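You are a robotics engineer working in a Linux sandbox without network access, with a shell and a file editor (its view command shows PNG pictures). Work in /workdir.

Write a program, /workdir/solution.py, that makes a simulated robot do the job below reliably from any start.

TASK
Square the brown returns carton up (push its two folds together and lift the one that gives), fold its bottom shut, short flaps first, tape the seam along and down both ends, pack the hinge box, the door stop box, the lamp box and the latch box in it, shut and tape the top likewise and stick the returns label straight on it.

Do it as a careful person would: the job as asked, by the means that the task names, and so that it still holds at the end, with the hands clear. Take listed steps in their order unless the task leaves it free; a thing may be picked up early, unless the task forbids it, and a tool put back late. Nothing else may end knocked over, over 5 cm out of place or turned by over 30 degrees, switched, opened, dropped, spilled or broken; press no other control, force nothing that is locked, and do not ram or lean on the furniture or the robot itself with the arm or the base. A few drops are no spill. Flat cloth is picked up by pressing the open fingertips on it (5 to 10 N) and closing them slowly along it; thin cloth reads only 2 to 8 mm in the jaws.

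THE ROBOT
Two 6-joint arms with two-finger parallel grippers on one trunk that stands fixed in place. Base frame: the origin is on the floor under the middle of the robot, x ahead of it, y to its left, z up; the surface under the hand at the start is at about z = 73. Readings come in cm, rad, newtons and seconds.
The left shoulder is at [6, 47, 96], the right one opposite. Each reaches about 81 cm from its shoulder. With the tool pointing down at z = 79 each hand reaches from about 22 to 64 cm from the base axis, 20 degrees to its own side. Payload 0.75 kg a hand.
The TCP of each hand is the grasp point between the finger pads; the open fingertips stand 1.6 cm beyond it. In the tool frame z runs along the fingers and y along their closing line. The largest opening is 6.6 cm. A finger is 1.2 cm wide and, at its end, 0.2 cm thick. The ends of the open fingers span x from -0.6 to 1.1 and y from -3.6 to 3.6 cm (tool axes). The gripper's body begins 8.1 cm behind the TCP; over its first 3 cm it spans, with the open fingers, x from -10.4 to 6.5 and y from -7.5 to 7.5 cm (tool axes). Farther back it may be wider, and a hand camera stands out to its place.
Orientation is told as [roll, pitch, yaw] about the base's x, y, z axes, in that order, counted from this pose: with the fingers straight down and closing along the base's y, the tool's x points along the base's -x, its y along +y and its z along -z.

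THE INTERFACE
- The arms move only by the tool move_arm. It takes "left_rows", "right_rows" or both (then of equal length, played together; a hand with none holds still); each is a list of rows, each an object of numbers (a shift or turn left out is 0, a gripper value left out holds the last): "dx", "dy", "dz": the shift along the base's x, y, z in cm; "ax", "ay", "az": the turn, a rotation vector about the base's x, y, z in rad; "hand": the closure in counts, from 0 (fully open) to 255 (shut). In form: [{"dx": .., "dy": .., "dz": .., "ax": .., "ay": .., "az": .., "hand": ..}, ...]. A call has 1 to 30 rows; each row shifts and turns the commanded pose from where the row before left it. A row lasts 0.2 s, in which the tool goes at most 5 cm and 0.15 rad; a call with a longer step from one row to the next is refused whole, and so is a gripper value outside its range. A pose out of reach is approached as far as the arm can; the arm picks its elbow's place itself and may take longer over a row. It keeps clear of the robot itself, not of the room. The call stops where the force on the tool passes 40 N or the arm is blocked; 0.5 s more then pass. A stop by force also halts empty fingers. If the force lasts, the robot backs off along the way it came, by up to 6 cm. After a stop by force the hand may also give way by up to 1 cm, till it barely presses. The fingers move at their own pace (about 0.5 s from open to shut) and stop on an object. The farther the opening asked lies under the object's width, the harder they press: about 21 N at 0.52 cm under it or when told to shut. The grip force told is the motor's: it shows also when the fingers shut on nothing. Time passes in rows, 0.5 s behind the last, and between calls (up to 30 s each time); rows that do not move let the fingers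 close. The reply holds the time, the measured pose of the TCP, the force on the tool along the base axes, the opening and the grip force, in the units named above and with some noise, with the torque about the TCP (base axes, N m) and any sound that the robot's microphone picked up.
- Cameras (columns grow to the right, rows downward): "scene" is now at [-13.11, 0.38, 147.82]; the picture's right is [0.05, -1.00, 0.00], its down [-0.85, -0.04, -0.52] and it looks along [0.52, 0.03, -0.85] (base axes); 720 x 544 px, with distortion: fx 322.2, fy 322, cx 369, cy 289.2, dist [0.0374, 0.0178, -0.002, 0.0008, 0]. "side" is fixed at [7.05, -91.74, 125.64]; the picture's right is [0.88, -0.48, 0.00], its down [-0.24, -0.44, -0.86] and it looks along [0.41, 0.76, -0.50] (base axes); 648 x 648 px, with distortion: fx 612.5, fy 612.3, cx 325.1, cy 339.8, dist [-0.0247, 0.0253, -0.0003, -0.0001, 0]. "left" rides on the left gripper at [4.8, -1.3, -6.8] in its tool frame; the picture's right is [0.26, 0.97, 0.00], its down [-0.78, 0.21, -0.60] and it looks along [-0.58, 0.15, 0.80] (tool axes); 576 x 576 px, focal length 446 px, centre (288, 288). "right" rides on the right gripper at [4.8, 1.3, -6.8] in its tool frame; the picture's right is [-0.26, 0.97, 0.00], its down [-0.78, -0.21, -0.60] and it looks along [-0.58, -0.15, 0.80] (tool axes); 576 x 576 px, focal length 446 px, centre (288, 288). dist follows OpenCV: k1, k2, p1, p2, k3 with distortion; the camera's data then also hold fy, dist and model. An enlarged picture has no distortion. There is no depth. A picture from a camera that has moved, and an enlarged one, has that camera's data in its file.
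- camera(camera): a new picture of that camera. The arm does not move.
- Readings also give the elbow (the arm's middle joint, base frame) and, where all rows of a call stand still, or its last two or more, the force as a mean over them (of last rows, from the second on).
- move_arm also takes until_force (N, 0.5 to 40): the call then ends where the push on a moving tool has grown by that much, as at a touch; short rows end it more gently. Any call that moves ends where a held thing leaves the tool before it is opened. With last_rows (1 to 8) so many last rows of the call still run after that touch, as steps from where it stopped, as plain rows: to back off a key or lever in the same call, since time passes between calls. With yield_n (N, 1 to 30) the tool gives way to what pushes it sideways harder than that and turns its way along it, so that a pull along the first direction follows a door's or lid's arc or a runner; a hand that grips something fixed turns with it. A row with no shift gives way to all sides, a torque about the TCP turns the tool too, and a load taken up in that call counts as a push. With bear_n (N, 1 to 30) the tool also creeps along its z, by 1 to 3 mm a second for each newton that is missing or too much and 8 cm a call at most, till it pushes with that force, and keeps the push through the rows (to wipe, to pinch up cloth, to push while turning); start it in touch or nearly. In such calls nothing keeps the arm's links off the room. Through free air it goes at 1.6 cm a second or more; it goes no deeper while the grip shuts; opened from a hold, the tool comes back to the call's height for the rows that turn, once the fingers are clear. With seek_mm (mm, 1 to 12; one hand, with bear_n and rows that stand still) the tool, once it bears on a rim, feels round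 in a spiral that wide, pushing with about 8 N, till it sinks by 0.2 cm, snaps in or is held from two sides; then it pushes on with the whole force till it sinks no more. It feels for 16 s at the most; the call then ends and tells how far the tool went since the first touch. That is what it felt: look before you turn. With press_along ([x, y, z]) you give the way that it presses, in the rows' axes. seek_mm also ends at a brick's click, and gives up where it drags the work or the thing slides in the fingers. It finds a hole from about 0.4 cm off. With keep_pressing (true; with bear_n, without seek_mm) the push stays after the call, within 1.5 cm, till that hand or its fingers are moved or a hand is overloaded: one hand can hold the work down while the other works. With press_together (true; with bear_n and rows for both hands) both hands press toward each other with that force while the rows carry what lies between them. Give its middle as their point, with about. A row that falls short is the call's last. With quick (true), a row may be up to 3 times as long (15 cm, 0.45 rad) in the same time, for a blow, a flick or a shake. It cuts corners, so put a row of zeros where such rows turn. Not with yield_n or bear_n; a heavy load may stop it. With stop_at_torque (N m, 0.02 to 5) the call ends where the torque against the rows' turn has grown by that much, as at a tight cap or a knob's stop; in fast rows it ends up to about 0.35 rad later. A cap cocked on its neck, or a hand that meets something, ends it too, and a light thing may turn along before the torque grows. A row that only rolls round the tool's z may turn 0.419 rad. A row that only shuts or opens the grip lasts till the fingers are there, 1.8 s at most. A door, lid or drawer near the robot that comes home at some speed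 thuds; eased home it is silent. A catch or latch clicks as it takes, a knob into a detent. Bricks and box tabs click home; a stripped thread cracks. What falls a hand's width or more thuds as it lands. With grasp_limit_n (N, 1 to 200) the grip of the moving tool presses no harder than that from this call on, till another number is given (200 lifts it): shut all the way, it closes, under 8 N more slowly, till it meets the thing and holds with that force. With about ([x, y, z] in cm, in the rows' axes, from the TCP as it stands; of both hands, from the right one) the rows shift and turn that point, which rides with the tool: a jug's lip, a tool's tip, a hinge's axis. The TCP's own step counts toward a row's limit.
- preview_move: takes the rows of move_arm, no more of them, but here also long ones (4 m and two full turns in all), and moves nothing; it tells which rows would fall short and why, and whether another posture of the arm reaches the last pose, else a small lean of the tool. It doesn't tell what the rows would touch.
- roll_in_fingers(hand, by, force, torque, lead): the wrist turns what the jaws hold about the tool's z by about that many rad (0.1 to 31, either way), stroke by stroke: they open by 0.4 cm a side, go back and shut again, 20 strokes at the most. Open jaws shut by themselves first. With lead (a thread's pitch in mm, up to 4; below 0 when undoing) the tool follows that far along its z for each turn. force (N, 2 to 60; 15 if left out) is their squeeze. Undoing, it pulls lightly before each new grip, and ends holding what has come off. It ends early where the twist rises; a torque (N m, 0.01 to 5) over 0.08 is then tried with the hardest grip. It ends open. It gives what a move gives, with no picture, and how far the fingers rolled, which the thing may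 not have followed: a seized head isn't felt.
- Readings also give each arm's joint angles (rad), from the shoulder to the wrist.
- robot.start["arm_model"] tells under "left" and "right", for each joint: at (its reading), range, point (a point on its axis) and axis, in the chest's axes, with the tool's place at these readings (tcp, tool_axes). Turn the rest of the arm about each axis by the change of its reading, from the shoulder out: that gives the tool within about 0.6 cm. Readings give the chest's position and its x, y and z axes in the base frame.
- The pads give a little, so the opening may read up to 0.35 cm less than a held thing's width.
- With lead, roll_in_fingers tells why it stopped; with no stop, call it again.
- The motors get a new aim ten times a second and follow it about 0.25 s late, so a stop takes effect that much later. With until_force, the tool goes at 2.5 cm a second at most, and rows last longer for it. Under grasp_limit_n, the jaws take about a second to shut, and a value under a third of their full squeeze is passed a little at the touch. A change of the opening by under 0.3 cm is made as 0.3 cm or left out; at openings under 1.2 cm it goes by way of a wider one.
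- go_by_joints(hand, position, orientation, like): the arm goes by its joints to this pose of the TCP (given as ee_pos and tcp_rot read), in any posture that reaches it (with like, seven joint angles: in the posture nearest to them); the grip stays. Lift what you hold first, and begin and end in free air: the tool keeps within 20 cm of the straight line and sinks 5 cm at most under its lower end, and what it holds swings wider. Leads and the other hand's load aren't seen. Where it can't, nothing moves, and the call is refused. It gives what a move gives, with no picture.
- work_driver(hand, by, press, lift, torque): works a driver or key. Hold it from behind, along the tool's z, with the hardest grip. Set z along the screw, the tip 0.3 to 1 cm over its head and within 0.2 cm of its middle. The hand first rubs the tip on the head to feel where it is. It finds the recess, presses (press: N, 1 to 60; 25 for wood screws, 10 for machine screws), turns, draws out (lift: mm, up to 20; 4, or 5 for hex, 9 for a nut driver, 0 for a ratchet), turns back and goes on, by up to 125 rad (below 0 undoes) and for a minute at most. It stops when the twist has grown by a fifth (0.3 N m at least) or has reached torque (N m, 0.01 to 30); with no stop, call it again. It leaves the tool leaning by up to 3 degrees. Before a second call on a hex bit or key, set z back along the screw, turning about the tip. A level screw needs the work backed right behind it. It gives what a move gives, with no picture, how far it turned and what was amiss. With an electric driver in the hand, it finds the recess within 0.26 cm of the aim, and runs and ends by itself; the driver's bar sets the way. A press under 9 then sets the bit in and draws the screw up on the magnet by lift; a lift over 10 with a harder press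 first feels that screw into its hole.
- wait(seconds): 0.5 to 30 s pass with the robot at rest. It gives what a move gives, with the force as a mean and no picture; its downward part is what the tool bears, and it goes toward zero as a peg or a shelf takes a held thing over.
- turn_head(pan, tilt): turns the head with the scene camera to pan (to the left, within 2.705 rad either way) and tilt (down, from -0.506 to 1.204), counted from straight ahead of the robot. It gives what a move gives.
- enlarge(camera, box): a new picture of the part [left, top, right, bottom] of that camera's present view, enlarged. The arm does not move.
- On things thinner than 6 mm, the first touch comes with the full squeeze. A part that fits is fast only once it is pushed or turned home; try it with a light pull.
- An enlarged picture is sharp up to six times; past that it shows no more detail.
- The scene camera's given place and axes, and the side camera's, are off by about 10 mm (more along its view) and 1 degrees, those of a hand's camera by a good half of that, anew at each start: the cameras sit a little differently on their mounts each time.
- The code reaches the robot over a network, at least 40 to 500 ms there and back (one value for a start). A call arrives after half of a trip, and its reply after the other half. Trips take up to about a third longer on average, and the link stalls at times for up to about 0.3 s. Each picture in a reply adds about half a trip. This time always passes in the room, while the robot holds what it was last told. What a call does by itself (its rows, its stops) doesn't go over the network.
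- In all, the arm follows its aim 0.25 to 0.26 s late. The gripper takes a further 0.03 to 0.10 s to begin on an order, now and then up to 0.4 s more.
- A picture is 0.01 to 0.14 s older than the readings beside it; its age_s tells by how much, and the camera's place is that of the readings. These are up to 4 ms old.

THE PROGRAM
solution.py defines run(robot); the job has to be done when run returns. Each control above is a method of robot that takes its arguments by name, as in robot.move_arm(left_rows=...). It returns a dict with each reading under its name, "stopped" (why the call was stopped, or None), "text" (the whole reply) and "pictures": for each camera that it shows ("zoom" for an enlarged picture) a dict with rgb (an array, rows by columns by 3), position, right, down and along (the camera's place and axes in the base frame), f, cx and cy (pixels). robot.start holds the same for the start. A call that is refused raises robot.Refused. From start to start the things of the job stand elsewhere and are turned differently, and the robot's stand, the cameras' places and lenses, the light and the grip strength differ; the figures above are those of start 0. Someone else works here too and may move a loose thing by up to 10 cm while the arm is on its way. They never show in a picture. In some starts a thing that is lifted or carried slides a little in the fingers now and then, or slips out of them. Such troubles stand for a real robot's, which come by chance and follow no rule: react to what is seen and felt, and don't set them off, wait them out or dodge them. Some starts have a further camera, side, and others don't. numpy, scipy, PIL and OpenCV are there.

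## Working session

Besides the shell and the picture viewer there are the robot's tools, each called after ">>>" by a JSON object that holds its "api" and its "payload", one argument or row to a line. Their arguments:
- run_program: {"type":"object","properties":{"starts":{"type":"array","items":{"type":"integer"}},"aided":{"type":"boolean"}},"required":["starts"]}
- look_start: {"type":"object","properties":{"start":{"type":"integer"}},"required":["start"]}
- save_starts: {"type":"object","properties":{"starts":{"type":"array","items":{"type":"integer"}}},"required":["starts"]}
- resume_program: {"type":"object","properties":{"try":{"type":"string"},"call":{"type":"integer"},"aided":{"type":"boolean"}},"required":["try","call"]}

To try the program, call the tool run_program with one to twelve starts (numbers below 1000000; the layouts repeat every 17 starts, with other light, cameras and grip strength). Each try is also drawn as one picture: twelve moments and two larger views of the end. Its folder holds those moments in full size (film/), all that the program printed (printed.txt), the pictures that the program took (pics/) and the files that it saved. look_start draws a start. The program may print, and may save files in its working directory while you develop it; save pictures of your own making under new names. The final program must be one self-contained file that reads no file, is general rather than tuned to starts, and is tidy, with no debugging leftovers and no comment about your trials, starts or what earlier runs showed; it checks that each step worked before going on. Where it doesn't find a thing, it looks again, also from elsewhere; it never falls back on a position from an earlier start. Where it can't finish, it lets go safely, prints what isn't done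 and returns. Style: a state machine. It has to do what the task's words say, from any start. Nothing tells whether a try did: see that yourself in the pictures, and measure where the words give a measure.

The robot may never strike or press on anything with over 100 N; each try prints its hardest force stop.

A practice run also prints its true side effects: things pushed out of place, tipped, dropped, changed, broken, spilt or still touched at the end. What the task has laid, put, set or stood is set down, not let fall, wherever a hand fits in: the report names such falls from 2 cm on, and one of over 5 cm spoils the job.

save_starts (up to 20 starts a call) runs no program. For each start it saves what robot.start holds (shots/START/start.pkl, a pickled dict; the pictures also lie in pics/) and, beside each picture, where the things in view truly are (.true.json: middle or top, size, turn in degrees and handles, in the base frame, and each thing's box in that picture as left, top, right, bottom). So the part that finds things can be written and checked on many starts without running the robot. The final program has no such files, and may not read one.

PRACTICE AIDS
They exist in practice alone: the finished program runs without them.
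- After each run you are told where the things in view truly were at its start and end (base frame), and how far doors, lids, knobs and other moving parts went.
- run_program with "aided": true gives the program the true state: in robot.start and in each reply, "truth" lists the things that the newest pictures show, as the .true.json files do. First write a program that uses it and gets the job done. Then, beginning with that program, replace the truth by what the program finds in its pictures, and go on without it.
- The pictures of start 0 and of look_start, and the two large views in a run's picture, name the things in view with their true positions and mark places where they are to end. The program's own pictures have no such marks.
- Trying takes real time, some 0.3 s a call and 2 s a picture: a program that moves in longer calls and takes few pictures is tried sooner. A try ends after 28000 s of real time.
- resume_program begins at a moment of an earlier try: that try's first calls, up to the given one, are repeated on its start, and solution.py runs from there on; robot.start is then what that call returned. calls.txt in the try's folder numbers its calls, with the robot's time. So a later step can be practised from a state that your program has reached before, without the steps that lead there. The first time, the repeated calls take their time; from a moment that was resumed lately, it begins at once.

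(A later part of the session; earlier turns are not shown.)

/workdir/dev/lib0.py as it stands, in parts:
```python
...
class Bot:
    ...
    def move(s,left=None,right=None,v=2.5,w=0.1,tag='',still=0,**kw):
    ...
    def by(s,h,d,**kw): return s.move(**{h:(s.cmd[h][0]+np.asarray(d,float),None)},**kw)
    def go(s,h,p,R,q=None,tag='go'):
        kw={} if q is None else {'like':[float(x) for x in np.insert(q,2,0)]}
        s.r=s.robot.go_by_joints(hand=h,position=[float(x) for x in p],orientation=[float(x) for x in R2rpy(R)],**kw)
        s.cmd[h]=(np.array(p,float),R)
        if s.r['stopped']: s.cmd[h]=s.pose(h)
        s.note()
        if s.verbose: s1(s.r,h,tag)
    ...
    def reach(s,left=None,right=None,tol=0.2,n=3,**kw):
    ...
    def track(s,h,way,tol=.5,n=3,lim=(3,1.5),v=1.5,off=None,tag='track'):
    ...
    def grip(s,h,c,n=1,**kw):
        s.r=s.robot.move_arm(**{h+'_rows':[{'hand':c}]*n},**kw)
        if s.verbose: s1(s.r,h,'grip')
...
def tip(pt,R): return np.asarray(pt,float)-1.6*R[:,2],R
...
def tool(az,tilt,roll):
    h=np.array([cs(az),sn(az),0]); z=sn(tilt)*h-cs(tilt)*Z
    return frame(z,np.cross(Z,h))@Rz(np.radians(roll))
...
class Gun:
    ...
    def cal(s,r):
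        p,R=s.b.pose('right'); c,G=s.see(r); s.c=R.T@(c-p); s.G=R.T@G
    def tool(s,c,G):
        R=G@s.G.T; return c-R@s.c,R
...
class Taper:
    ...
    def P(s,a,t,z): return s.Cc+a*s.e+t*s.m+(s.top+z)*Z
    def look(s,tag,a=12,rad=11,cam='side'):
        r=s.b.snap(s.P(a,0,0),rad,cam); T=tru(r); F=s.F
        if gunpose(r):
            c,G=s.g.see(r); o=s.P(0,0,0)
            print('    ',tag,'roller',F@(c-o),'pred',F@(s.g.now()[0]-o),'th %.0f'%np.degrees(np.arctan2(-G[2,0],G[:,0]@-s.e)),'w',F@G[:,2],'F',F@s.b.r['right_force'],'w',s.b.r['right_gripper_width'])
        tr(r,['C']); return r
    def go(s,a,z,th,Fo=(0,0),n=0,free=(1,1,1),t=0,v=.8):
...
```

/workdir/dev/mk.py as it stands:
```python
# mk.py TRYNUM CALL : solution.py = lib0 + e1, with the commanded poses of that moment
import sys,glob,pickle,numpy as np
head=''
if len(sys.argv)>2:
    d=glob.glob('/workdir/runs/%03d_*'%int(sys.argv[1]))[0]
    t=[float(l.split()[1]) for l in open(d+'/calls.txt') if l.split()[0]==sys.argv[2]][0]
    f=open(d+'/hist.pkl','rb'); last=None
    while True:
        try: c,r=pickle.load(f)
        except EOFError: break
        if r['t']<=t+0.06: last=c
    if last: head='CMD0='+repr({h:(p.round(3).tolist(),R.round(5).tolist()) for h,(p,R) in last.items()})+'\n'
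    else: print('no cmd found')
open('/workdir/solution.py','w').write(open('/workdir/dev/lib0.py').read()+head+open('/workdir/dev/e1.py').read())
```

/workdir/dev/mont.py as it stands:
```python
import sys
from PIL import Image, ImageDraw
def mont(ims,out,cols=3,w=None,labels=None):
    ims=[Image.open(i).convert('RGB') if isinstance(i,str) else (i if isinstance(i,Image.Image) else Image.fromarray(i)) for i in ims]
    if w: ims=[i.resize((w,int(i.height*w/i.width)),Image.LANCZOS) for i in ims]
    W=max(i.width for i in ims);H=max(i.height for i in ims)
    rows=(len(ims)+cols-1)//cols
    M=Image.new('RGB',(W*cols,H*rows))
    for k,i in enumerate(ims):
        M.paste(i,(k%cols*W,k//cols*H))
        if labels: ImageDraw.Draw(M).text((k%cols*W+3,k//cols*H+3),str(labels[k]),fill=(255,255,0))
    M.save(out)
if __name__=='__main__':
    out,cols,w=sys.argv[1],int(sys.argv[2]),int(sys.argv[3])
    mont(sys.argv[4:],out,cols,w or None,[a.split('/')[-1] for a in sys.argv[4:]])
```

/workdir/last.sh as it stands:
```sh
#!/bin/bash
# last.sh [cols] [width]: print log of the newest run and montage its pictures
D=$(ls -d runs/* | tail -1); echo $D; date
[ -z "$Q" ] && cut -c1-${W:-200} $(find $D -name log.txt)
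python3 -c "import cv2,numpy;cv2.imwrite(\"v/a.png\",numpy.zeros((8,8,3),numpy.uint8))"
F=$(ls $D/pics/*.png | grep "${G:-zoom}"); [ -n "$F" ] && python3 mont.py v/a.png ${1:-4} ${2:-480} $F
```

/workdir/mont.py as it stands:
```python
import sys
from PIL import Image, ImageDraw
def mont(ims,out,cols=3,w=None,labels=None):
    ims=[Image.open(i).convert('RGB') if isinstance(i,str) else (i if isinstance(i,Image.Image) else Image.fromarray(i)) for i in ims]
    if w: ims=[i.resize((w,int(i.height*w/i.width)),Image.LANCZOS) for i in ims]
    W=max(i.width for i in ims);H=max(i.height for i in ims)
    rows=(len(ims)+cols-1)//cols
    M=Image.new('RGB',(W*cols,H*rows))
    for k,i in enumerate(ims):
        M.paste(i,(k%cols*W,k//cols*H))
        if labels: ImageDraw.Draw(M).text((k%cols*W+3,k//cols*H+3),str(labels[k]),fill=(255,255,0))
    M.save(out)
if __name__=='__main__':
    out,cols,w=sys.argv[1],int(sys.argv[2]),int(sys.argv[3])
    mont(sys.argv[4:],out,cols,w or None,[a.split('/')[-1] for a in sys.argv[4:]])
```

View /workdir/v/a.png

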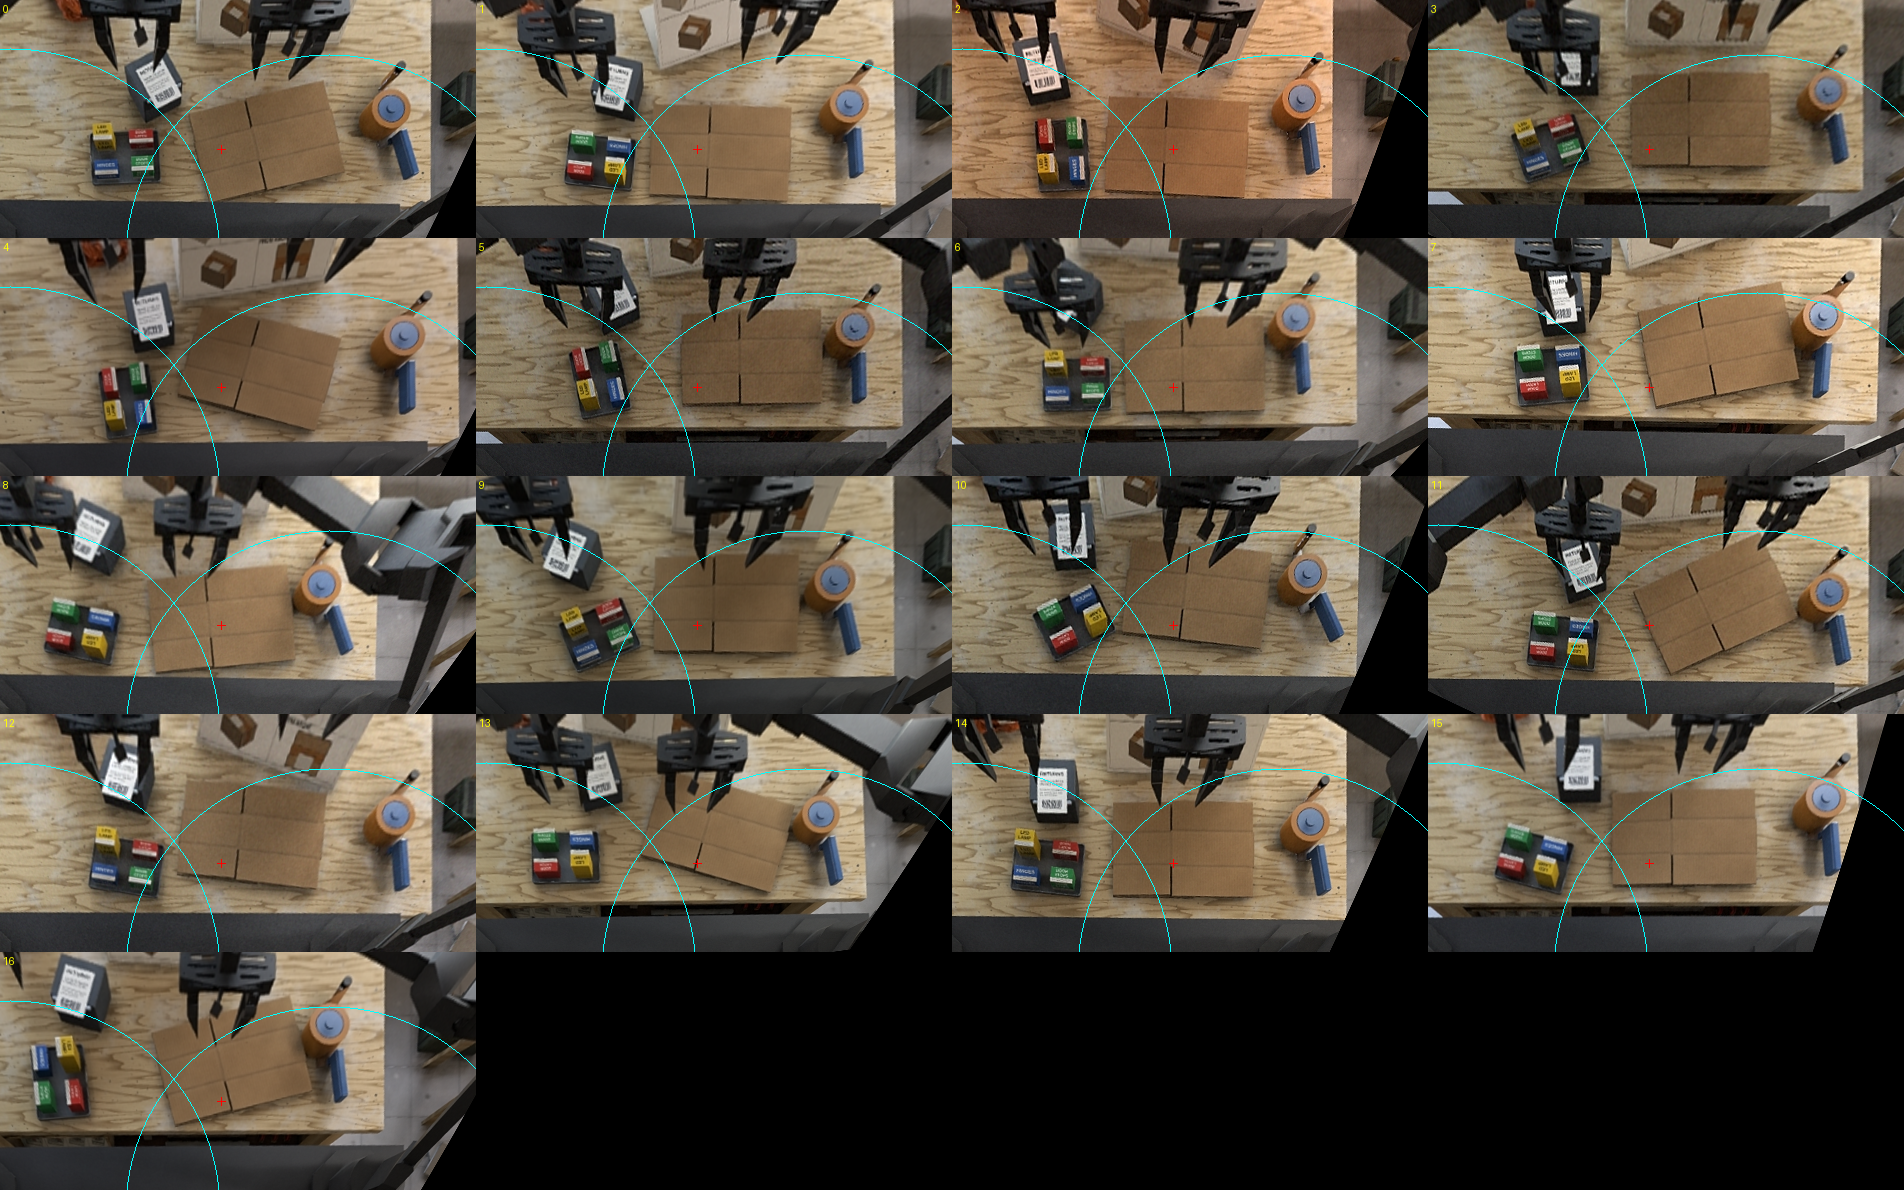

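```bash
cd /workdir; sed -n '/^def run/,$p' runs/050_start14/solution.py; sed -n '/^def run/,$p' runs/051_start14/solution.py; cut -c1-220 runs/051_start14/log.txt; tail -50 runs/051_start14/calls.txt | cut -c1-150 | head -60
```

```text
def run(robot):
    b=Bot(robot); b.snap(); h='right'
    G=Rz(np.radians(11)); o=np.array([34.5,-60.5,75.9])
    p,R=gun_tool(o+G@ROLLER,G,55,(4.8,0,-0.4)); R=R@Rz(np.pi); z=R[:,2]
    q0=q6(b.r,h); print(q0,ik(h,p-12*z,R),ik(h,p,R))
    b.by(h,[0,-15,6])
    gop(b,h,[(p-14*z,R),(p,R),(p+25*Z,R)])
    b.reach(right=(p-4*z,R)); b.snap(cam='right'); b.move(right=(b.cmd[h][0]+4*z,None),v=1.5,still=2,tag='at'); b.snap(o+8*X,20)
    b.grip(h,255,3)
    def st():
        r=b.snap(b.pose(h)[0],20); g=gunpose(r); p,R=b.pose(h)
        if g: print('    gun',g,'in tool',R.T@(g[1]-p),R.T@(g[0]-p))
    b.by(h,[0,0,3],v=0.5,still=1,tag='lift'); st()
    b.by(h,[0,0,4],v=0.5,still=1,tag='lift'); st()
    b.by(h,[0,0,5],v=0.5,still=1,tag='lift'); st()
    b.by(h,[0,0,16],v=1.5,tag='lift'); st(); b.snap(cam='right'); print(q6(b.r,h))
def run(robot):
    b=Bot(robot); t=Taper(b); h='right'
    q0=q6(b.r,h); q1=[q for q in ik(h,*t.g.tool(t.P(22,0,-3),gun_R(-t.e,70))) if q[4]>0][0]
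    qm=q0.copy(); qm[5]=q1[5]
    b.move(right=jpath(h,q0,qm,.25)+jpath(h,qm,q1,.2),v=2,w=.13)
    t.off=[np.zeros(3),np.zeros(3)]
    t.go(16,-5,70,n=1); t.g.cal(t.look('near')); t.go(14.5,-5,70,n=2); t.g.cal(t.look('near'))
    t.go(13.3,-5,70,(2,0),n=1,free=(0,1,1)); t.look('touch')
    t.go(13.3,0,70,(2,0),n=1,free=(0,1,1)); t.look('up')
    t.go(13,1.2,70,(1,0)); t.go(12,1.3,72,(1,2),n=1,free=(0,1,0)); t.look('corner')
    t.go(8,1.2,75,(1,5),n=1,free=(1,1,0)); t.go(4,1.2,75,(1,5),n=1,free=(1,1,0)); t.look('top',4,14)
    b.by('left',[0,0,8]); b.by('left',[0,35,3])
    for s,th in((-1,85),(-6,95),(-11,105)): t.go(s,1.2,th,(1,5),n=1,free=(1,1,0))
    t.look('top',-6,14,'scene')
    t.go(-14,1.5,110,n=1); t.go(-17,-1,115); t.go(-17,-4.5,115,n=2); t.g.cal(t.look('far',-12,12,'scene'))
    for th in(115,125,135,143):
        t.go(-14.5,-4.5,th,n=1); t.go(-13.3,-4.5,th,(-2,0),n=1,free=(0,1,1)); t.look('wall2',-12,12,'scene')
 t=216.2 r p[45.39, -54.97, 103.93] r[0.435, -0.611, 0.058] F[-6.0, 3.1, -5.0] T[-0.09, 0.05, 0.09] w2.18 g33.4 
     near roller [15.08 -0.35 -5.09] pred [15.66 -0.62 -5.71] th 67 w [ 0.03 -1.    0.  ] F [ 0.38  0.93 -7.8 ] w 2.18
   T Bb:89 Bt:1 Bw:89 C:[27.6, -27.6, 86.6] y-73.0 t90 z[81.6, 91.7]  Fb:90 Lb:90 Lt:-1 Lw:91 Rb:90
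     near roller [14.51 -0.03 -5.17] pred [14.35 -0.08 -5.09] th 70 w [ 0. -1. -0.] F [ 3.33  6.52 -4.4 ] w 2.18
   T Bb:89 Bt:1 Bw:89 C:[27.6, -27.6, 86.6] y-73.0 t90 z[81.6, 91.7]  Fb:90 Lb:90 Lt:-1 Lw:91 Rb:90
     touch roller [13.56 -0.18 -4.94] pred [13.51 -0.15 -4.92] th 70 w [-0.03 -1.    0.02] F [ 4.89  2.7  -2.4 ] w 2.18
   T Bb:89 Bt:1 Bw:89 C:[27.6, -27.6, 86.6] y-73.0 t90 z[81.6, 91.7]  Fb:90 Lb:90 Lt:-1 Lw:91 Rb:90
    ! 13.3 0 70 ['heard: rip']
     up roller [13.4  -0.17 -0.24] pred [13.32 -0.18 -0.12] th 70 w [-0.02 -1.    0.01] F [ 3.    0.24 -9.5 ] w 2.18
   T Bb:89 Bt:1 Bw:89 C:[27.6, -27.6, 86.6] y-73.0 t90 z[81.6, 91.7]  Fb:90 Lb:90 Lt:-1 Lw:91 Rb:90
     corner roller [12.29 -0.01  1.31] pred [12.    0.1   1.63] th 74 w [-0.02 -1.    0.02] F [ 5.14  4.92 -0.4 ] w 2.18
   T Bb:89 Bt:1 Bw:89 C:[27.6, -27.6, 86.6] y-73.0 t90 z[81.6, 91.7]  Fb:90 Lb:90 Lt:-1 Lw:91 Rb:90
    ! 8 1.2 75 ['heard: snap, rip']
    ! 4 1.2 75 ['heard: rip']
     top roller [ 3.92 -0.29  1.49] pred [ 4.07 -0.01  1.69] th 75 w [-0.02 -1.    0.02] F [2.51 2.79 3.4 ] w 2.18
   T Bb:90 Bt:1 Bw:89 C:[27.6, -27.6, 86.6] y-73.0 t90 z[81.6, 91.7]  Fb:90 Lb:90 Lt:-1 Lw:91 Rb:90
 t=236.1 l p[33.2, -16.57, 93.8] r[-0.031, -0.92, -1.262] F[0.1, 0.4, -3.8] T[-0.09, -0.06, -0.04] w6.59 g0.0 
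 t=239.7 l p[33.09, 18.1, 99.95] r[-0.047, -0.963, -1.243] F[4.3, -3.8, 0.2] T[-0.06, 0.1, 0.14] w6.59 g0.0 
    ! -1 1.2 85 ['heard: rip, rip']
    ! -6 1.2 95 ['heard: rip']
    ! -11 1.2 105 ['heard: rip, rip']
     top roller [-10.65  -0.51   1.41] pred [-10.92   0.04   1.74] th 105 w [-0.02 -1.    0.02] F [ 5.51 -3.54  0.1 ] w 2.18
   T Bb:90 Bw:89 C:[27.8, -27.5, 86.6] y-73.0 t90 z[81.6, 91.7]  Fb:90 Lb:90 Lw:91 Rb:90
     far roller [-16.41  -0.53  -5.02] pred [-16.94   0.03  -4.65] th 115 w [-0.03 -1.    0.02] F [-3.68  2.68 -2.1 ] w 2.18
   T Bb:90 Bw:89 C:[27.8, -27.7, 86.6] y-73.0 t90 z[81.6, 91.7]  Fb:90 Lb:90 Lt:-1 Lw:91
     wall2 roller [-12.54   0.1   -4.46] pred [-12.55   0.03  -4.49] th 116 w [ 0.01 -1.    0.  ] F [-7.89  3.95 -3.5 ] w 2.18
   T Bb:90 Bw:89 C:[28.3, -29.3, 86.6] y-74.0 t90 z[81.6, 91.7]  Fb:90 Lb:90 Lt:-1 Lw:91 Rb:90
     wall2 roller [-12.58   0.17  -4.57] pred [-12.59   0.13  -4.49] th 126 w [ 0. -1. -0.] F [-10.9    5.07  -2.2 ] w 2.18
   T Bb:90 Bw:89 C:[28.3, -29.6, 86.6] y-74.0 t90 z[81.6, 91.7]  Fb:90 Lb:90 Lt:-1 Lw:91
     wall2 roller [-12.76   0.13  -4.52] pred [-12.73   0.05  -4.43] th 136 w [ 0. -1. -0.] F [-13.96   5.99  -3.8 ] w 2.18
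   T Bb:90 Bw:89 C:[28.3, -29.6, 86.6] y-74.0 t90 z[81.6, 91.7]  Fb:90 Lb:90 Lt:-1 Lw:91
     wall2 roller [-12.84  -0.07  -4.56] pred [-12.82  -0.06  -4.47] th 144 w [ 0.01 -1.    0.02] F [-15.95   7.01  -2.8 ] w 2.18
   T Bb:90 Bw:89 C:[28.3, -29.6, 86.6] y-74.0 t90 z[81.6, 91.7]  Fb:90 Lb:90 Lt:-1 Lw:91
209 224.0 s enlarge
210 226.0 s move_arm
211 226.8 s move_arm
212 226.8 s enlarge
213 227.8 s move_arm
214 228.8 s move_arm
215 229.5 s move_arm
216 229.6 s enlarge
217 231.6 s move_arm
218 232.4 s move_arm
219 233.9 s move_arm
220 234.7 s move_arm
221 234.7 s enlarge
222 236.1 s move_arm
223 239.7 s move_arm
224 242.4 s move_arm
225 243.2 s move_arm
226 246.0 s move_arm
227 246.7 s move_arm
228 249.5 s move_arm
229 250.2 s move_arm
230 250.3 s camera
231 250.4 s enlarge
232 252.2 s move_arm
233 252.9 s move_arm
234 254.9 s move_arm
235 256.5 s move_arm
236 257.2 s move_arm
237 258.0 s move_arm
238 258.0 s enlarge
239 259.2 s move_arm
240 260.0 s move_arm
241 261.2 s move_arm
242 261.9 s move_arm
243 262.0 s enlarge
244 264.0 s move_arm
245 264.7 s move_arm
246 265.9 s move_arm
247 266.6 s move_arm
248 266.7 s enlarge
249 268.7 s move_arm
250 269.4 s move_arm
251 270.6 s move_arm
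252 271.5 s move_arm
253 271.5 s enlarge
254 273.3 s move_arm
255 274.1 s move_arm
256 275.2 s move_arm
257 276.0 s move_arm
258 276.0 s enlarge
```

```bash
cd /workdir; cat > dev/e1.py <<'E'
def run(robot):
    b=Bot(robot); t=Taper(b); h='right'
    b.by('left',[0,0,4]); b.grip('left',255)
    R=tool(-108,65,-90); P=t.P(-10,6.7,0)
    b.move(left=tip(P+4*Z,R)); b.reach(left=tip(P+1*Z,R)); b.track('left',[(tip(P,R),-6*Z)],n=2,lim=(3,0.1))
    t.look('held',-6,16)
    for s,th in((-1,90),(-6,105),(-11,125)): t.go(s,1.2,th,(1,4),n=1,free=(1,1,0))
    t.look('top',-10,12)
    t.go(-12.3,1.2,138,(0,3),n=1,free=(1,1,0)); t.look('edge',-10,12)
    t.go(-13.2,0.5,148,(-1,1),n=1,free=(0,1,1)); t.look('corner',-10,12)
    t.go(-13.2,-2,152,(-2,0),n=1,free=(0,1,1)); t.look('w2',-10,12)
    t.go(-13.2,-5,152,(-2,0),n=1,free=(0,1,1)); t.look('w2',-10,12)
    t.go(-15.5,-5,150); t.go(-16,0,145); t.go(-15,6,125); t.go(-5,14,100,v=2);  t.go(15,12,80,v=2); b.by('left',[0,0,8]); b.by('left',[0,25,3]); t.look('away',-8,14,'scene')
E
python3 dev/mk.py 51 220
```

```text
(no output)
```

>>> {"api": "resume_program", "payload": {
  "try": "051_start14",
  "call": 220,
  "aided": true
}}

```text
start 14: the program ran to its end; ended at 285 s after 40 calls; force stops 0; side effects: returns gun is still touched; picture: runs/053_start14/film.png
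truly, at the start (base frame, cm): brown returns carton middle [42.0, -11.8, 73.2], turned -90.0 degrees; hinge box middle [32.9, 24.1, 74.9], turned -95.0 degrees; brown returns carton inside top [37.5, -11.8, 81.8], turned -90.0 degrees; door stop box middle [31.9, 13.9, 75.4], turned -95.0 degrees; lamp box middle [40.7, 23.3, 76.3], turned -95.0 degrees; latch box middle [39.9, 13.1, 75.1], turned -95.0 degrees; returns label middle [51.9, 15.7, 80.5], turned -90.0 degrees; brown returns carton left bottom flap middle [33.0, -8.3, 73.9], turned to 0.0 degrees (shut 90.0, open 0.0); brown returns carton front bottom flap middle [32.6, -11.8, 73.2], turned to 0.0 degrees (shut 90.0, open 0.0); brown returns carton left wall middle [42.0, -8.3, 73.9], turned to 2.0 degrees (shut 90.0, open 0.0); brown returns carton back bottom flap middle [32.6, -28.8, 74.2], turned to 0.0 degrees (shut 90.0, open 0.0); brown returns carton back wall middle [42.0, -28.8, 74.2], turned to 178.0 degrees (shut 90.0, open 0.0); brown returns carton left top flap middle [51.0, -8.3, 73.9], turned to 0.0 degrees (shut 90.0, open 0.0); brown returns carton front top flap middle [51.4, -11.8, 73.2], turned to 0.0 degrees (shut 90.0, open 0.0); brown returns carton right bottom flap middle [33.0, -32.3, 73.5], turned to -0.0 degrees (shut 90.0, open 0.0); spares tray middle [36.4, 18.5, 73.6], turned -95.0 degrees
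truly, at the end (base frame, cm): brown returns carton middle [27.5, -27.6, 86.6], turned -73.0 degrees; hinge box middle [32.9, 24.1, 74.9], turned -95.0 degrees; brown returns carton inside top [35.8, -25.0, 91.1], turned -73.0 degrees; door stop box middle [31.9, 13.9, 75.4], turned -95.0 degrees; lamp box middle [40.7, 23.3, 76.3], turned -95.0 degrees; latch box middle [39.9, 13.1, 75.1], turned -95.0 degrees; returns label middle [51.9, 15.7, 80.5], turned -90.0 degrees; blue tape gun middle [40.3, -47.3, 113.5], turned 124.0 degrees; label feeder middle [54.5, 15.7, 76.7], turned -90.0 degrees; spares tray middle [36.4, 18.5, 73.6], turned -95.0 degrees; brown returns carton right bottom flap middle [38.0, -32.5, 91.3], turned to 90.0 degrees (shut 90.0, open 0.0); brown returns carton left wall middle [32.2, -13.3, 86.6], turned to 90.6 degrees (shut 90.0, open 0.0); brown returns carton left bottom flap middle [33.5, -17.4, 91.3], turned to 90.0 degrees (shut 90.0, open 0.0); brown returns carton right wall middle [39.3, -36.6, 86.6], turned to 90.6 degrees (shut 90.0, open 0.0); brown returns carton front bottom flap middle [31.6, -26.3, 91.7], turned to 90.3 degrees (shut 90.0, open 0.0); brown returns carton back bottom flap middle [39.9, -23.5, 91.7], turned to 90.3 degrees (shut 90.0, open 0.0)
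truly, parts that move: brown returns carton left bottom flap turns from 90 (shut) to 0 (open) degrees: 0 at the start, 0 to 90 on the way, 90 at the end; brown returns carton front bottom flap turns from 90 (shut) to 0 (open) degrees: 0 at the start, 0 to 90.3 on the way, 90.3 at the end; brown returns carton left wall turns from 90 (shut) to 0 (open) degrees: 2 at the start, 2 to 90.7 on the way, 90.6 at the end; brown returns carton back bottom flap turns from 90 (shut) to 0 (open) degrees: 0 at the start, 0 to 90.3 on the way, 90.3 at the end; brown returns carton back wall turns from 90 (shut) to 0 (open) degrees: 178 at the start, 89.3 to 178 on the way, 89.4 at the end; brown returns carton left top flap turns from 90 (shut) to 0 (open) degrees: 0 at the start, -1 to 0 on the way, -1 at the end; brown returns carton front top flap turns from 90 (shut) to 0 (open) degrees: 0 at the start, 0 to 5.8 on the way, 1.5 at the end; brown returns carton right bottom flap turns from 90 (shut) to 0 (open) degrees: -0 at the start, -0 to 90 on the way, 90 at the end
```

```bash
cd /workdir; ./last.sh 4 480
```

```text
runs/053_start14
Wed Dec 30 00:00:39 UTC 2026
 t=235.8 l p[33.4, -16.88, 92.65] r[-0.038, -0.971, -1.246] F[-0.8, 2.3, 3.6] T[-0.2, 0.12, 0.04] w6.59 g0.1 
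grip t=237.0 l p[33.56, -16.76, 92.65] r[-0.019, -0.967, -1.265] F[-0.2, 2.5, 3.2] T[-0.08, -0.11, 0.01] w0.0 g26.1 
 t=240.3 l p[39.69, -12.16, 96.29] r[-1.105, 0.001, -0.29] F[-10.1, 10.3, -0.1] T[0.03, -0.17, -0.03] w0.0 g26.1 
 reach2 [0.15 0.03 0.05] t=243.6 l p[39.99, -12.07, 93.53] r[-1.112, 0.007, -0.29] F[-10.4, 10.0, 0.2] T[-0.13, -0.07, 0.07] w0.0 g25.5 
track 0 err[-0.06 -0.23  0.43] off[-0.05 -0.19  0.1 ] t=244.6 l p[39.9, -11.87, 92.05] r[-1.11, 0.014, -0.288] F[5.3, -5.3, 5.4] T[0.04, 0.15, -0.08] w0.0 g25.4 
     held roller [ 3.74 -0.56  1.51] pred [ 3.88 -0.35  1.46] th 75 w [-0.01 -1.    0.02] F [0.23 1.81 1.4 ] w 2.18
   T Bb:90 Bw:89 C:[27.5, -27.6, 86.6] y-73.0 t90 z[81.6, 91.7]  Fb:90 Lb:90 Lt:-1 Lw:91 Rb:90 Rw:91
    ! -1 1.2 90 ['heard: rip, rip']
    ! -6 1.2 105 ['heard: rip, rip']
    ! -11 1.2 125 ['heard: rip, rip']
     top roller [-9.76 -0.41  1.31] pred [-11.13  -0.12   0.82] th 129 w [-0.   -1.    0.02] F [ 0.74 -0.33  4.4 ] w 2.2
   T Bb:90 Bw:89 C:[27.6, -27.6, 86.6] y-73.0 t90 z[81.6, 91.7]  Fb:90 Ft:5 Lb:90 Lt:-1 Lw:91 Rb:90
    ! -12.3 1.2 138 ['heard: rip']
     edge roller [-11.38  -0.2    1.23] pred [-12.54   0.07   0.53] th 142 w [-0.   -1.    0.02] F [-8.43  3.9   4.1 ] w 2.2
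   T Bb:90 Bw:89 C:[27.6, -27.6, 86.6] y-73.0 t90 z[81.6, 91.7]  Fb:90 Ft:5 Lb:90 Lt:-1 Lw:91 Rb:90
     corner roller [-11.81  -0.03   1.05] pred [-12.85   0.29   0.29] th 153 w [ 0.   -1.    0.02] F [-13.63   6.41   4.8 ] w 2.21
   T Bb:90 Bw:89 C:[27.6, -27.6, 86.6] y-73.0 t90 z[81.6, 91.7]  Fb:90 Ft:5 Lb:90 Lt:-1 Lw:91 Rb:90
     w2 roller [-10.42  -1.17   1.14] pred [-12.37   0.21  -1.46] th 164 w [-0.   -0.99  0.14] F [-13.27   6.2    9.8 ] w 2.46
   T Bb:90 Bw:89 C:[27.6, -27.6, 86.6] y-73.0 t90 z[81.6, 91.7]  Fb:90 Ft:5 Lb:90 Lt:-1 Lw:91 Rb:90
     w2 roller [-8.81 -4.06  1.62] pred [-11.85   0.11  -4.61] th 173 w [-0.08 -0.92  0.39] F [-13.39   6.86  13.7 ] w 3.19
   T Bb:90 Bw:89 C:[27.5, -27.6, 86.6] y-73.0 t90 z[81.6, 91.7]  Fb:90 Ft:6 Lb:90 Lt:-1 Lw:91 Rb:90
    ! -16 0 145 ['heard: snap']
 t=281.8 l p[39.8, -11.71, 96.91] r[-1.073, 0.045, -0.293] F[-0.1, -0.6, -3.7] T[-0.1, -0.05, 0.01] w0.0 g25.1 
 t=284.5 l p[39.72, 12.98, 101.81] r[-1.096, 0.033, -0.288] F[8.4, -3.1, -0.4] T[-0.01, 0.04, 0.18] w0.0 g25.7 
     away roller [13.43 -3.3  10.03] pred [14.4  -1.01  9.85] th 72 w [-0.01 -0.99  0.1 ] F [-3.72 -2.64 -8.6 ] w 2.2
   T Bb:90 C:[27.5, -27.6, 86.6] y-73.0 t90 z[81.6, 91.7]  Fb:90 Lb:90 Lw:91 Rb:90 Rw:91
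```

View /workdir/v/a.png

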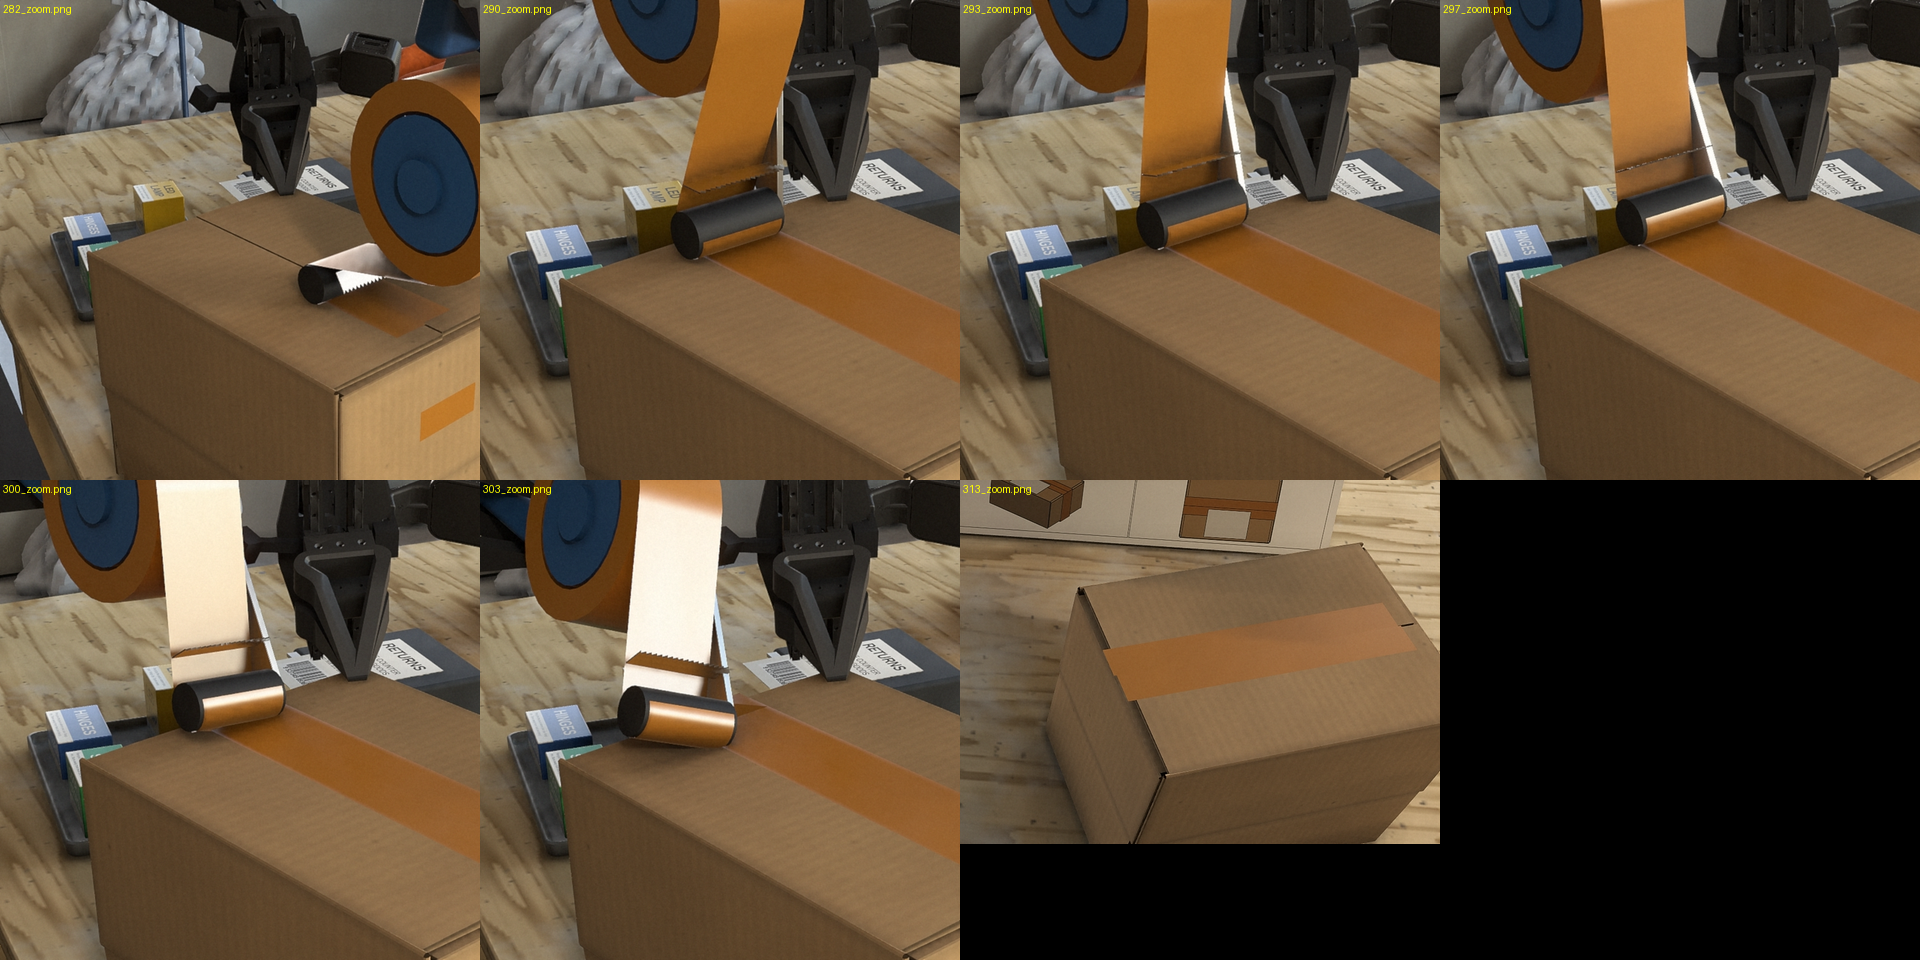

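```bash
cd /workdir; cat > dev/e1.py <<'E'
def run(robot):
    b=Bot(robot); t=Taper(b); h='right'
    for s,th in((-1,85),(-6,95),(-11.5,100)): t.go(s,1.2,th,(1,4),n=1,free=(1,1,0))
    t.look('top',-10,12)
    t.go(-12.5,2.2,105); t.go(-13.5,1.8,155,n=1); t.g.cal(t.look('air',-10,12))
    t.go(-14.5,-1.5,155,n=2); t.g.cal(t.look('beside',-10,12))
    for F in(1,2,3):
        t.go(-13.3,-1.5,155,(-F,0),n=1,free=(0,1,1)); t.look('press',-10,12)
    for z in(-3,-4.5,-5.5):
        t.go(-13.3,z,155,(-3,0),n=1,free=(0,1,1)); t.look('w2',-10,12)
    t.go(-15.5,-5,150); t.go(-16,0,145); t.go(-15,6,125); t.go(-5,14,100,v=2);  t.go(15,12,80,v=2); b.by('left',[0,0,8]); b.by('left',[0,25,3]); t.look('away',-8,14,'scene')
E
head -12 runs/053_start14/calls.txt >/dev/null; sed -n '218,236p' runs/053_start14/calls.txt
```

```text
218 232.4 s move_arm
219 233.9 s move_arm
220 234.7 s move_arm
221 234.7 s camera
222 234.8 s camera
223 235.8 s move_arm
224 237.0 s move_arm
225 240.3 s move_arm
226 241.3 s move_arm
227 242.1 s move_arm
228 242.8 s move_arm
229 243.6 s move_arm
230 244.6 s move_arm
231 244.7 s camera
232 244.8 s enlarge
233 248.0 s move_arm
234 248.7 s move_arm
235 251.9 s move_arm
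236 252.7 s move_arm
```

```bash
cd /workdir; python3 dev/mk.py 53 230
```

```text
(no output)
```

>>> {"api": "resume_program", "payload": {
  "try": "053_start14",
  "call": 230,
  "aided": true
}}

```text
start 14: the program ran to its end; ended at 294 s after 45 calls; force stops 0; side effects: returns gun is still touched; picture: runs/054_start14/film.png
truly, at the start (base frame, cm): brown returns carton middle [42.0, -11.8, 73.2], turned -90.0 degrees; hinge box middle [32.9, 24.1, 74.9], turned -95.0 degrees; brown returns carton inside top [37.5, -11.8, 81.8], turned -90.0 degrees; door stop box middle [31.9, 13.9, 75.4], turned -95.0 degrees; lamp box middle [40.7, 23.3, 76.3], turned -95.0 degrees; latch box middle [39.9, 13.1, 75.1], turned -95.0 degrees; returns label middle [51.9, 15.7, 80.5], turned -90.0 degrees; brown returns carton left bottom flap middle [33.0, -8.3, 73.9], turned to 0.0 degrees (shut 90.0, open 0.0); brown returns carton front bottom flap middle [32.6, -11.8, 73.2], turned to 0.0 degrees (shut 90.0, open 0.0); brown returns carton left wall middle [42.0, -8.3, 73.9], turned to 2.0 degrees (shut 90.0, open 0.0); brown returns carton back bottom flap middle [32.6, -28.8, 74.2], turned to 0.0 degrees (shut 90.0, open 0.0); brown returns carton back wall middle [42.0, -28.8, 74.2], turned to 178.0 degrees (shut 90.0, open 0.0); brown returns carton left top flap middle [51.0, -8.3, 73.9], turned to 0.0 degrees (shut 90.0, open 0.0); brown returns carton front top flap middle [51.4, -11.8, 73.2], turned to 0.0 degrees (shut 90.0, open 0.0); brown returns carton right bottom flap middle [33.0, -32.3, 73.5], turned to -0.0 degrees (shut 90.0, open 0.0); spares tray middle [36.4, 18.5, 73.6], turned -95.0 degrees
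truly, at the end (base frame, cm): brown returns carton middle [29.2, -28.8, 86.6], turned -68.0 degrees; hinge box middle [32.9, 24.1, 74.9], turned -95.0 degrees; brown returns carton inside top [37.2, -25.5, 91.1], turned -68.0 degrees; door stop box middle [31.9, 13.9, 75.4], turned -95.0 degrees; lamp box middle [40.7, 23.3, 76.3], turned -95.0 degrees; latch box middle [39.9, 13.1, 75.1], turned -95.0 degrees; returns label middle [51.9, 15.7, 80.5], turned -90.0 degrees; blue tape gun middle [41.6, -46.2, 118.7], turned 94.0 degrees; label feeder middle [54.5, 15.7, 76.7], turned -90.0 degrees; spares tray middle [36.4, 18.5, 73.6], turned -95.0 degrees; brown returns carton left wall middle [32.5, -14.2, 86.6], turned to 90.7 degrees (shut 90.0, open 0.0); brown returns carton left bottom flap middle [34.2, -18.1, 91.3], turned to 90.0 degrees (shut 90.0, open 0.0); brown returns carton right bottom flap middle [40.1, -32.7, 91.3], turned to 90.0 degrees (shut 90.0, open 0.0); brown returns carton left top flap middle [32.5, -14.1, 77.7], turned to -1.0 degrees (shut 90.0, open 0.0); brown returns carton front bottom flap middle [33.2, -27.2, 91.7], turned to 90.2 degrees (shut 90.0, open 0.0); brown returns carton right wall middle [41.8, -36.7, 86.6], turned to 90.7 degrees (shut 90.0, open 0.0)
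truly, parts that move: brown returns carton left bottom flap turns from 90 (shut) to 0 (open) degrees: 0 at the start, 0 to 90 on the way, 90 at the end; brown returns carton front bottom flap turns from 90 (shut) to 0 (open) degrees: 0 at the start, 0 to 90.3 on the way, 90.2 at the end; brown returns carton left wall turns from 90 (shut) to 0 (open) degrees: 2 at the start, 2 to 90.7 on the way, 90.7 at the end; brown returns carton back bottom flap turns from 90 (shut) to 0 (open) degrees: 0 at the start, 0 to 90.3 on the way, 90.2 at the end; brown returns carton back wall turns from 90 (shut) to 0 (open) degrees: 178 at the start, 89.3 to 178 on the way, 89.3 at the end; brown returns carton left top flap turns from 90 (shut) to 0 (open) degrees: 0 at the start, -1 to 0 on the way, -1 at the end; brown returns carton front top flap turns from 90 (shut) to 0 (open) degrees: 0 at the start, 0 to 5.8 on the way, 1.6 at the end; brown returns carton right bottom flap turns from 90 (shut) to 0 (open) degrees: -0 at the start, -0 to 90 on the way, 90 at the end
```

```bash
cd /workdir; ./last.sh 5 380 | grep -v '^   T'
```

```text
runs/054_start14
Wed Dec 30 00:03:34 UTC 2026
    ! -1 1.2 85 ['heard: rip']
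    ! -6 1.2 95 ['heard: rip, rip']
    ! -11.5 1.2 100 ['heard: rip, rip']
     top roller [-10.68   0.11   1.35] pred [-11.31   0.1    1.47] th 101 w [-0.03 -1.    0.  ] F [ 5.74 -1.74  4.6 ] w 2.18
    ! -13.5 1.8 155 ['right hand out of reach, approached as far as the arm can: row 20 (row 20: the arm is stretched; short by 0.8 cm and 0.035 rad)']
    ! -13.5 1.8 155 ['right hand out of reach, approached as far as the arm can: row 1 (row 1: the arm is stretched; short by 0.6 cm and 0.035 rad)']
     air roller [-12.44  -0.49   1.16] pred [-13.26  -0.37   0.55] th 152 w [-0.   -1.    0.03] F [ 3.54 -1.07 -0.4 ] w 2.18
    ! -14.5 -1.5 155 ['right hand out of reach, approached as far as the arm can: row 2 (row 2: the arm is stretched; short by 0.5 cm and 0.035 rad)']
    ! -14.5 -1.5 155 ['right hand out of reach, approached as far as the arm can: row 1 (row 1: the arm is stretched; short by 0.5 cm and 0.017 rad)']
     beside roller [-14.19  -0.24  -3.27] pred [-13.94  -0.31  -2.84] th 149 w [-0.   -1.    0.02] F [ 2.99 -0.48 -1.5 ] w 2.18
     press roller [-12.91  -0.28  -1.4 ] pred [-12.94  -0.12  -1.34] th 153 w [-0. -1. -0.] F [10.48 -4.73 -4.7 ] w 2.18
     press roller [-13.14  -0.16  -1.73] pred [-12.9   -0.05  -1.5 ] th 154 w [ 0. -1.  0.] F [ 5.61 -3.57 -3.1 ] w 2.18
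     press roller [-13.1   -0.13  -2.13] pred [-12.88  -0.05  -1.83] th 154 w [ 0. -1.  0.] F [-7.49  1.84 -4.1 ] w 2.18
     w2 roller [-13.06  -0.02  -2.85] pred [-12.88   0.06  -2.64] th 154 w [-0. -1. -0.] F [-5.08  0.49 -4.8 ] w 2.18
     w2 roller [-13.05   0.13  -4.33] pred [-12.9    0.07  -4.14] th 154 w [ 0. -1.  0.] F [ 7.17 -2.9  -4.7 ] w 2.18
     w2 roller [-12.99  -0.21  -5.95] pred [-12.88  -0.11  -5.78] th 154 w [-0. -1. -0.] F [ 0.93 -0.38 -6.1 ] w 2.18
    ! -15.5 -5 150 ['right hand out of reach, approached as far as the arm can: row 3 (row 3: joint 2 at its end (1 is at the shoulder); short by 0.8 cm and 0.017 rad)']
    ! -16 0 145 ['right hand out of reach, approached as far as the arm can: row 4 (row 4: the arm is stretched; short by 0.8 cm and 0.017 rad)']
    ! -5 14 100 ['heard: snap']
 t=291.0 l p[39.96, -11.74, 96.82] r[-1.073, 0.045, -0.288] F[-0.4, 0.8, -4.8] T[-0.14, -0.08, 0.01] w0.0 g26.2 
 t=293.8 l p[39.71, 12.89, 102.01] r[-1.098, 0.031, -0.288] F[8.2, -4.2, -0.6] T[-0.04, 0.06, 0.17] w0.0 g25.6 
     away roller [15.19 -0.33 13.65] pred [15.54 -0.53 13.05] th 83 w [ 0.03 -1.   -0.03] F [-2.55 -3.62 -9.3 ] w 2.18
```

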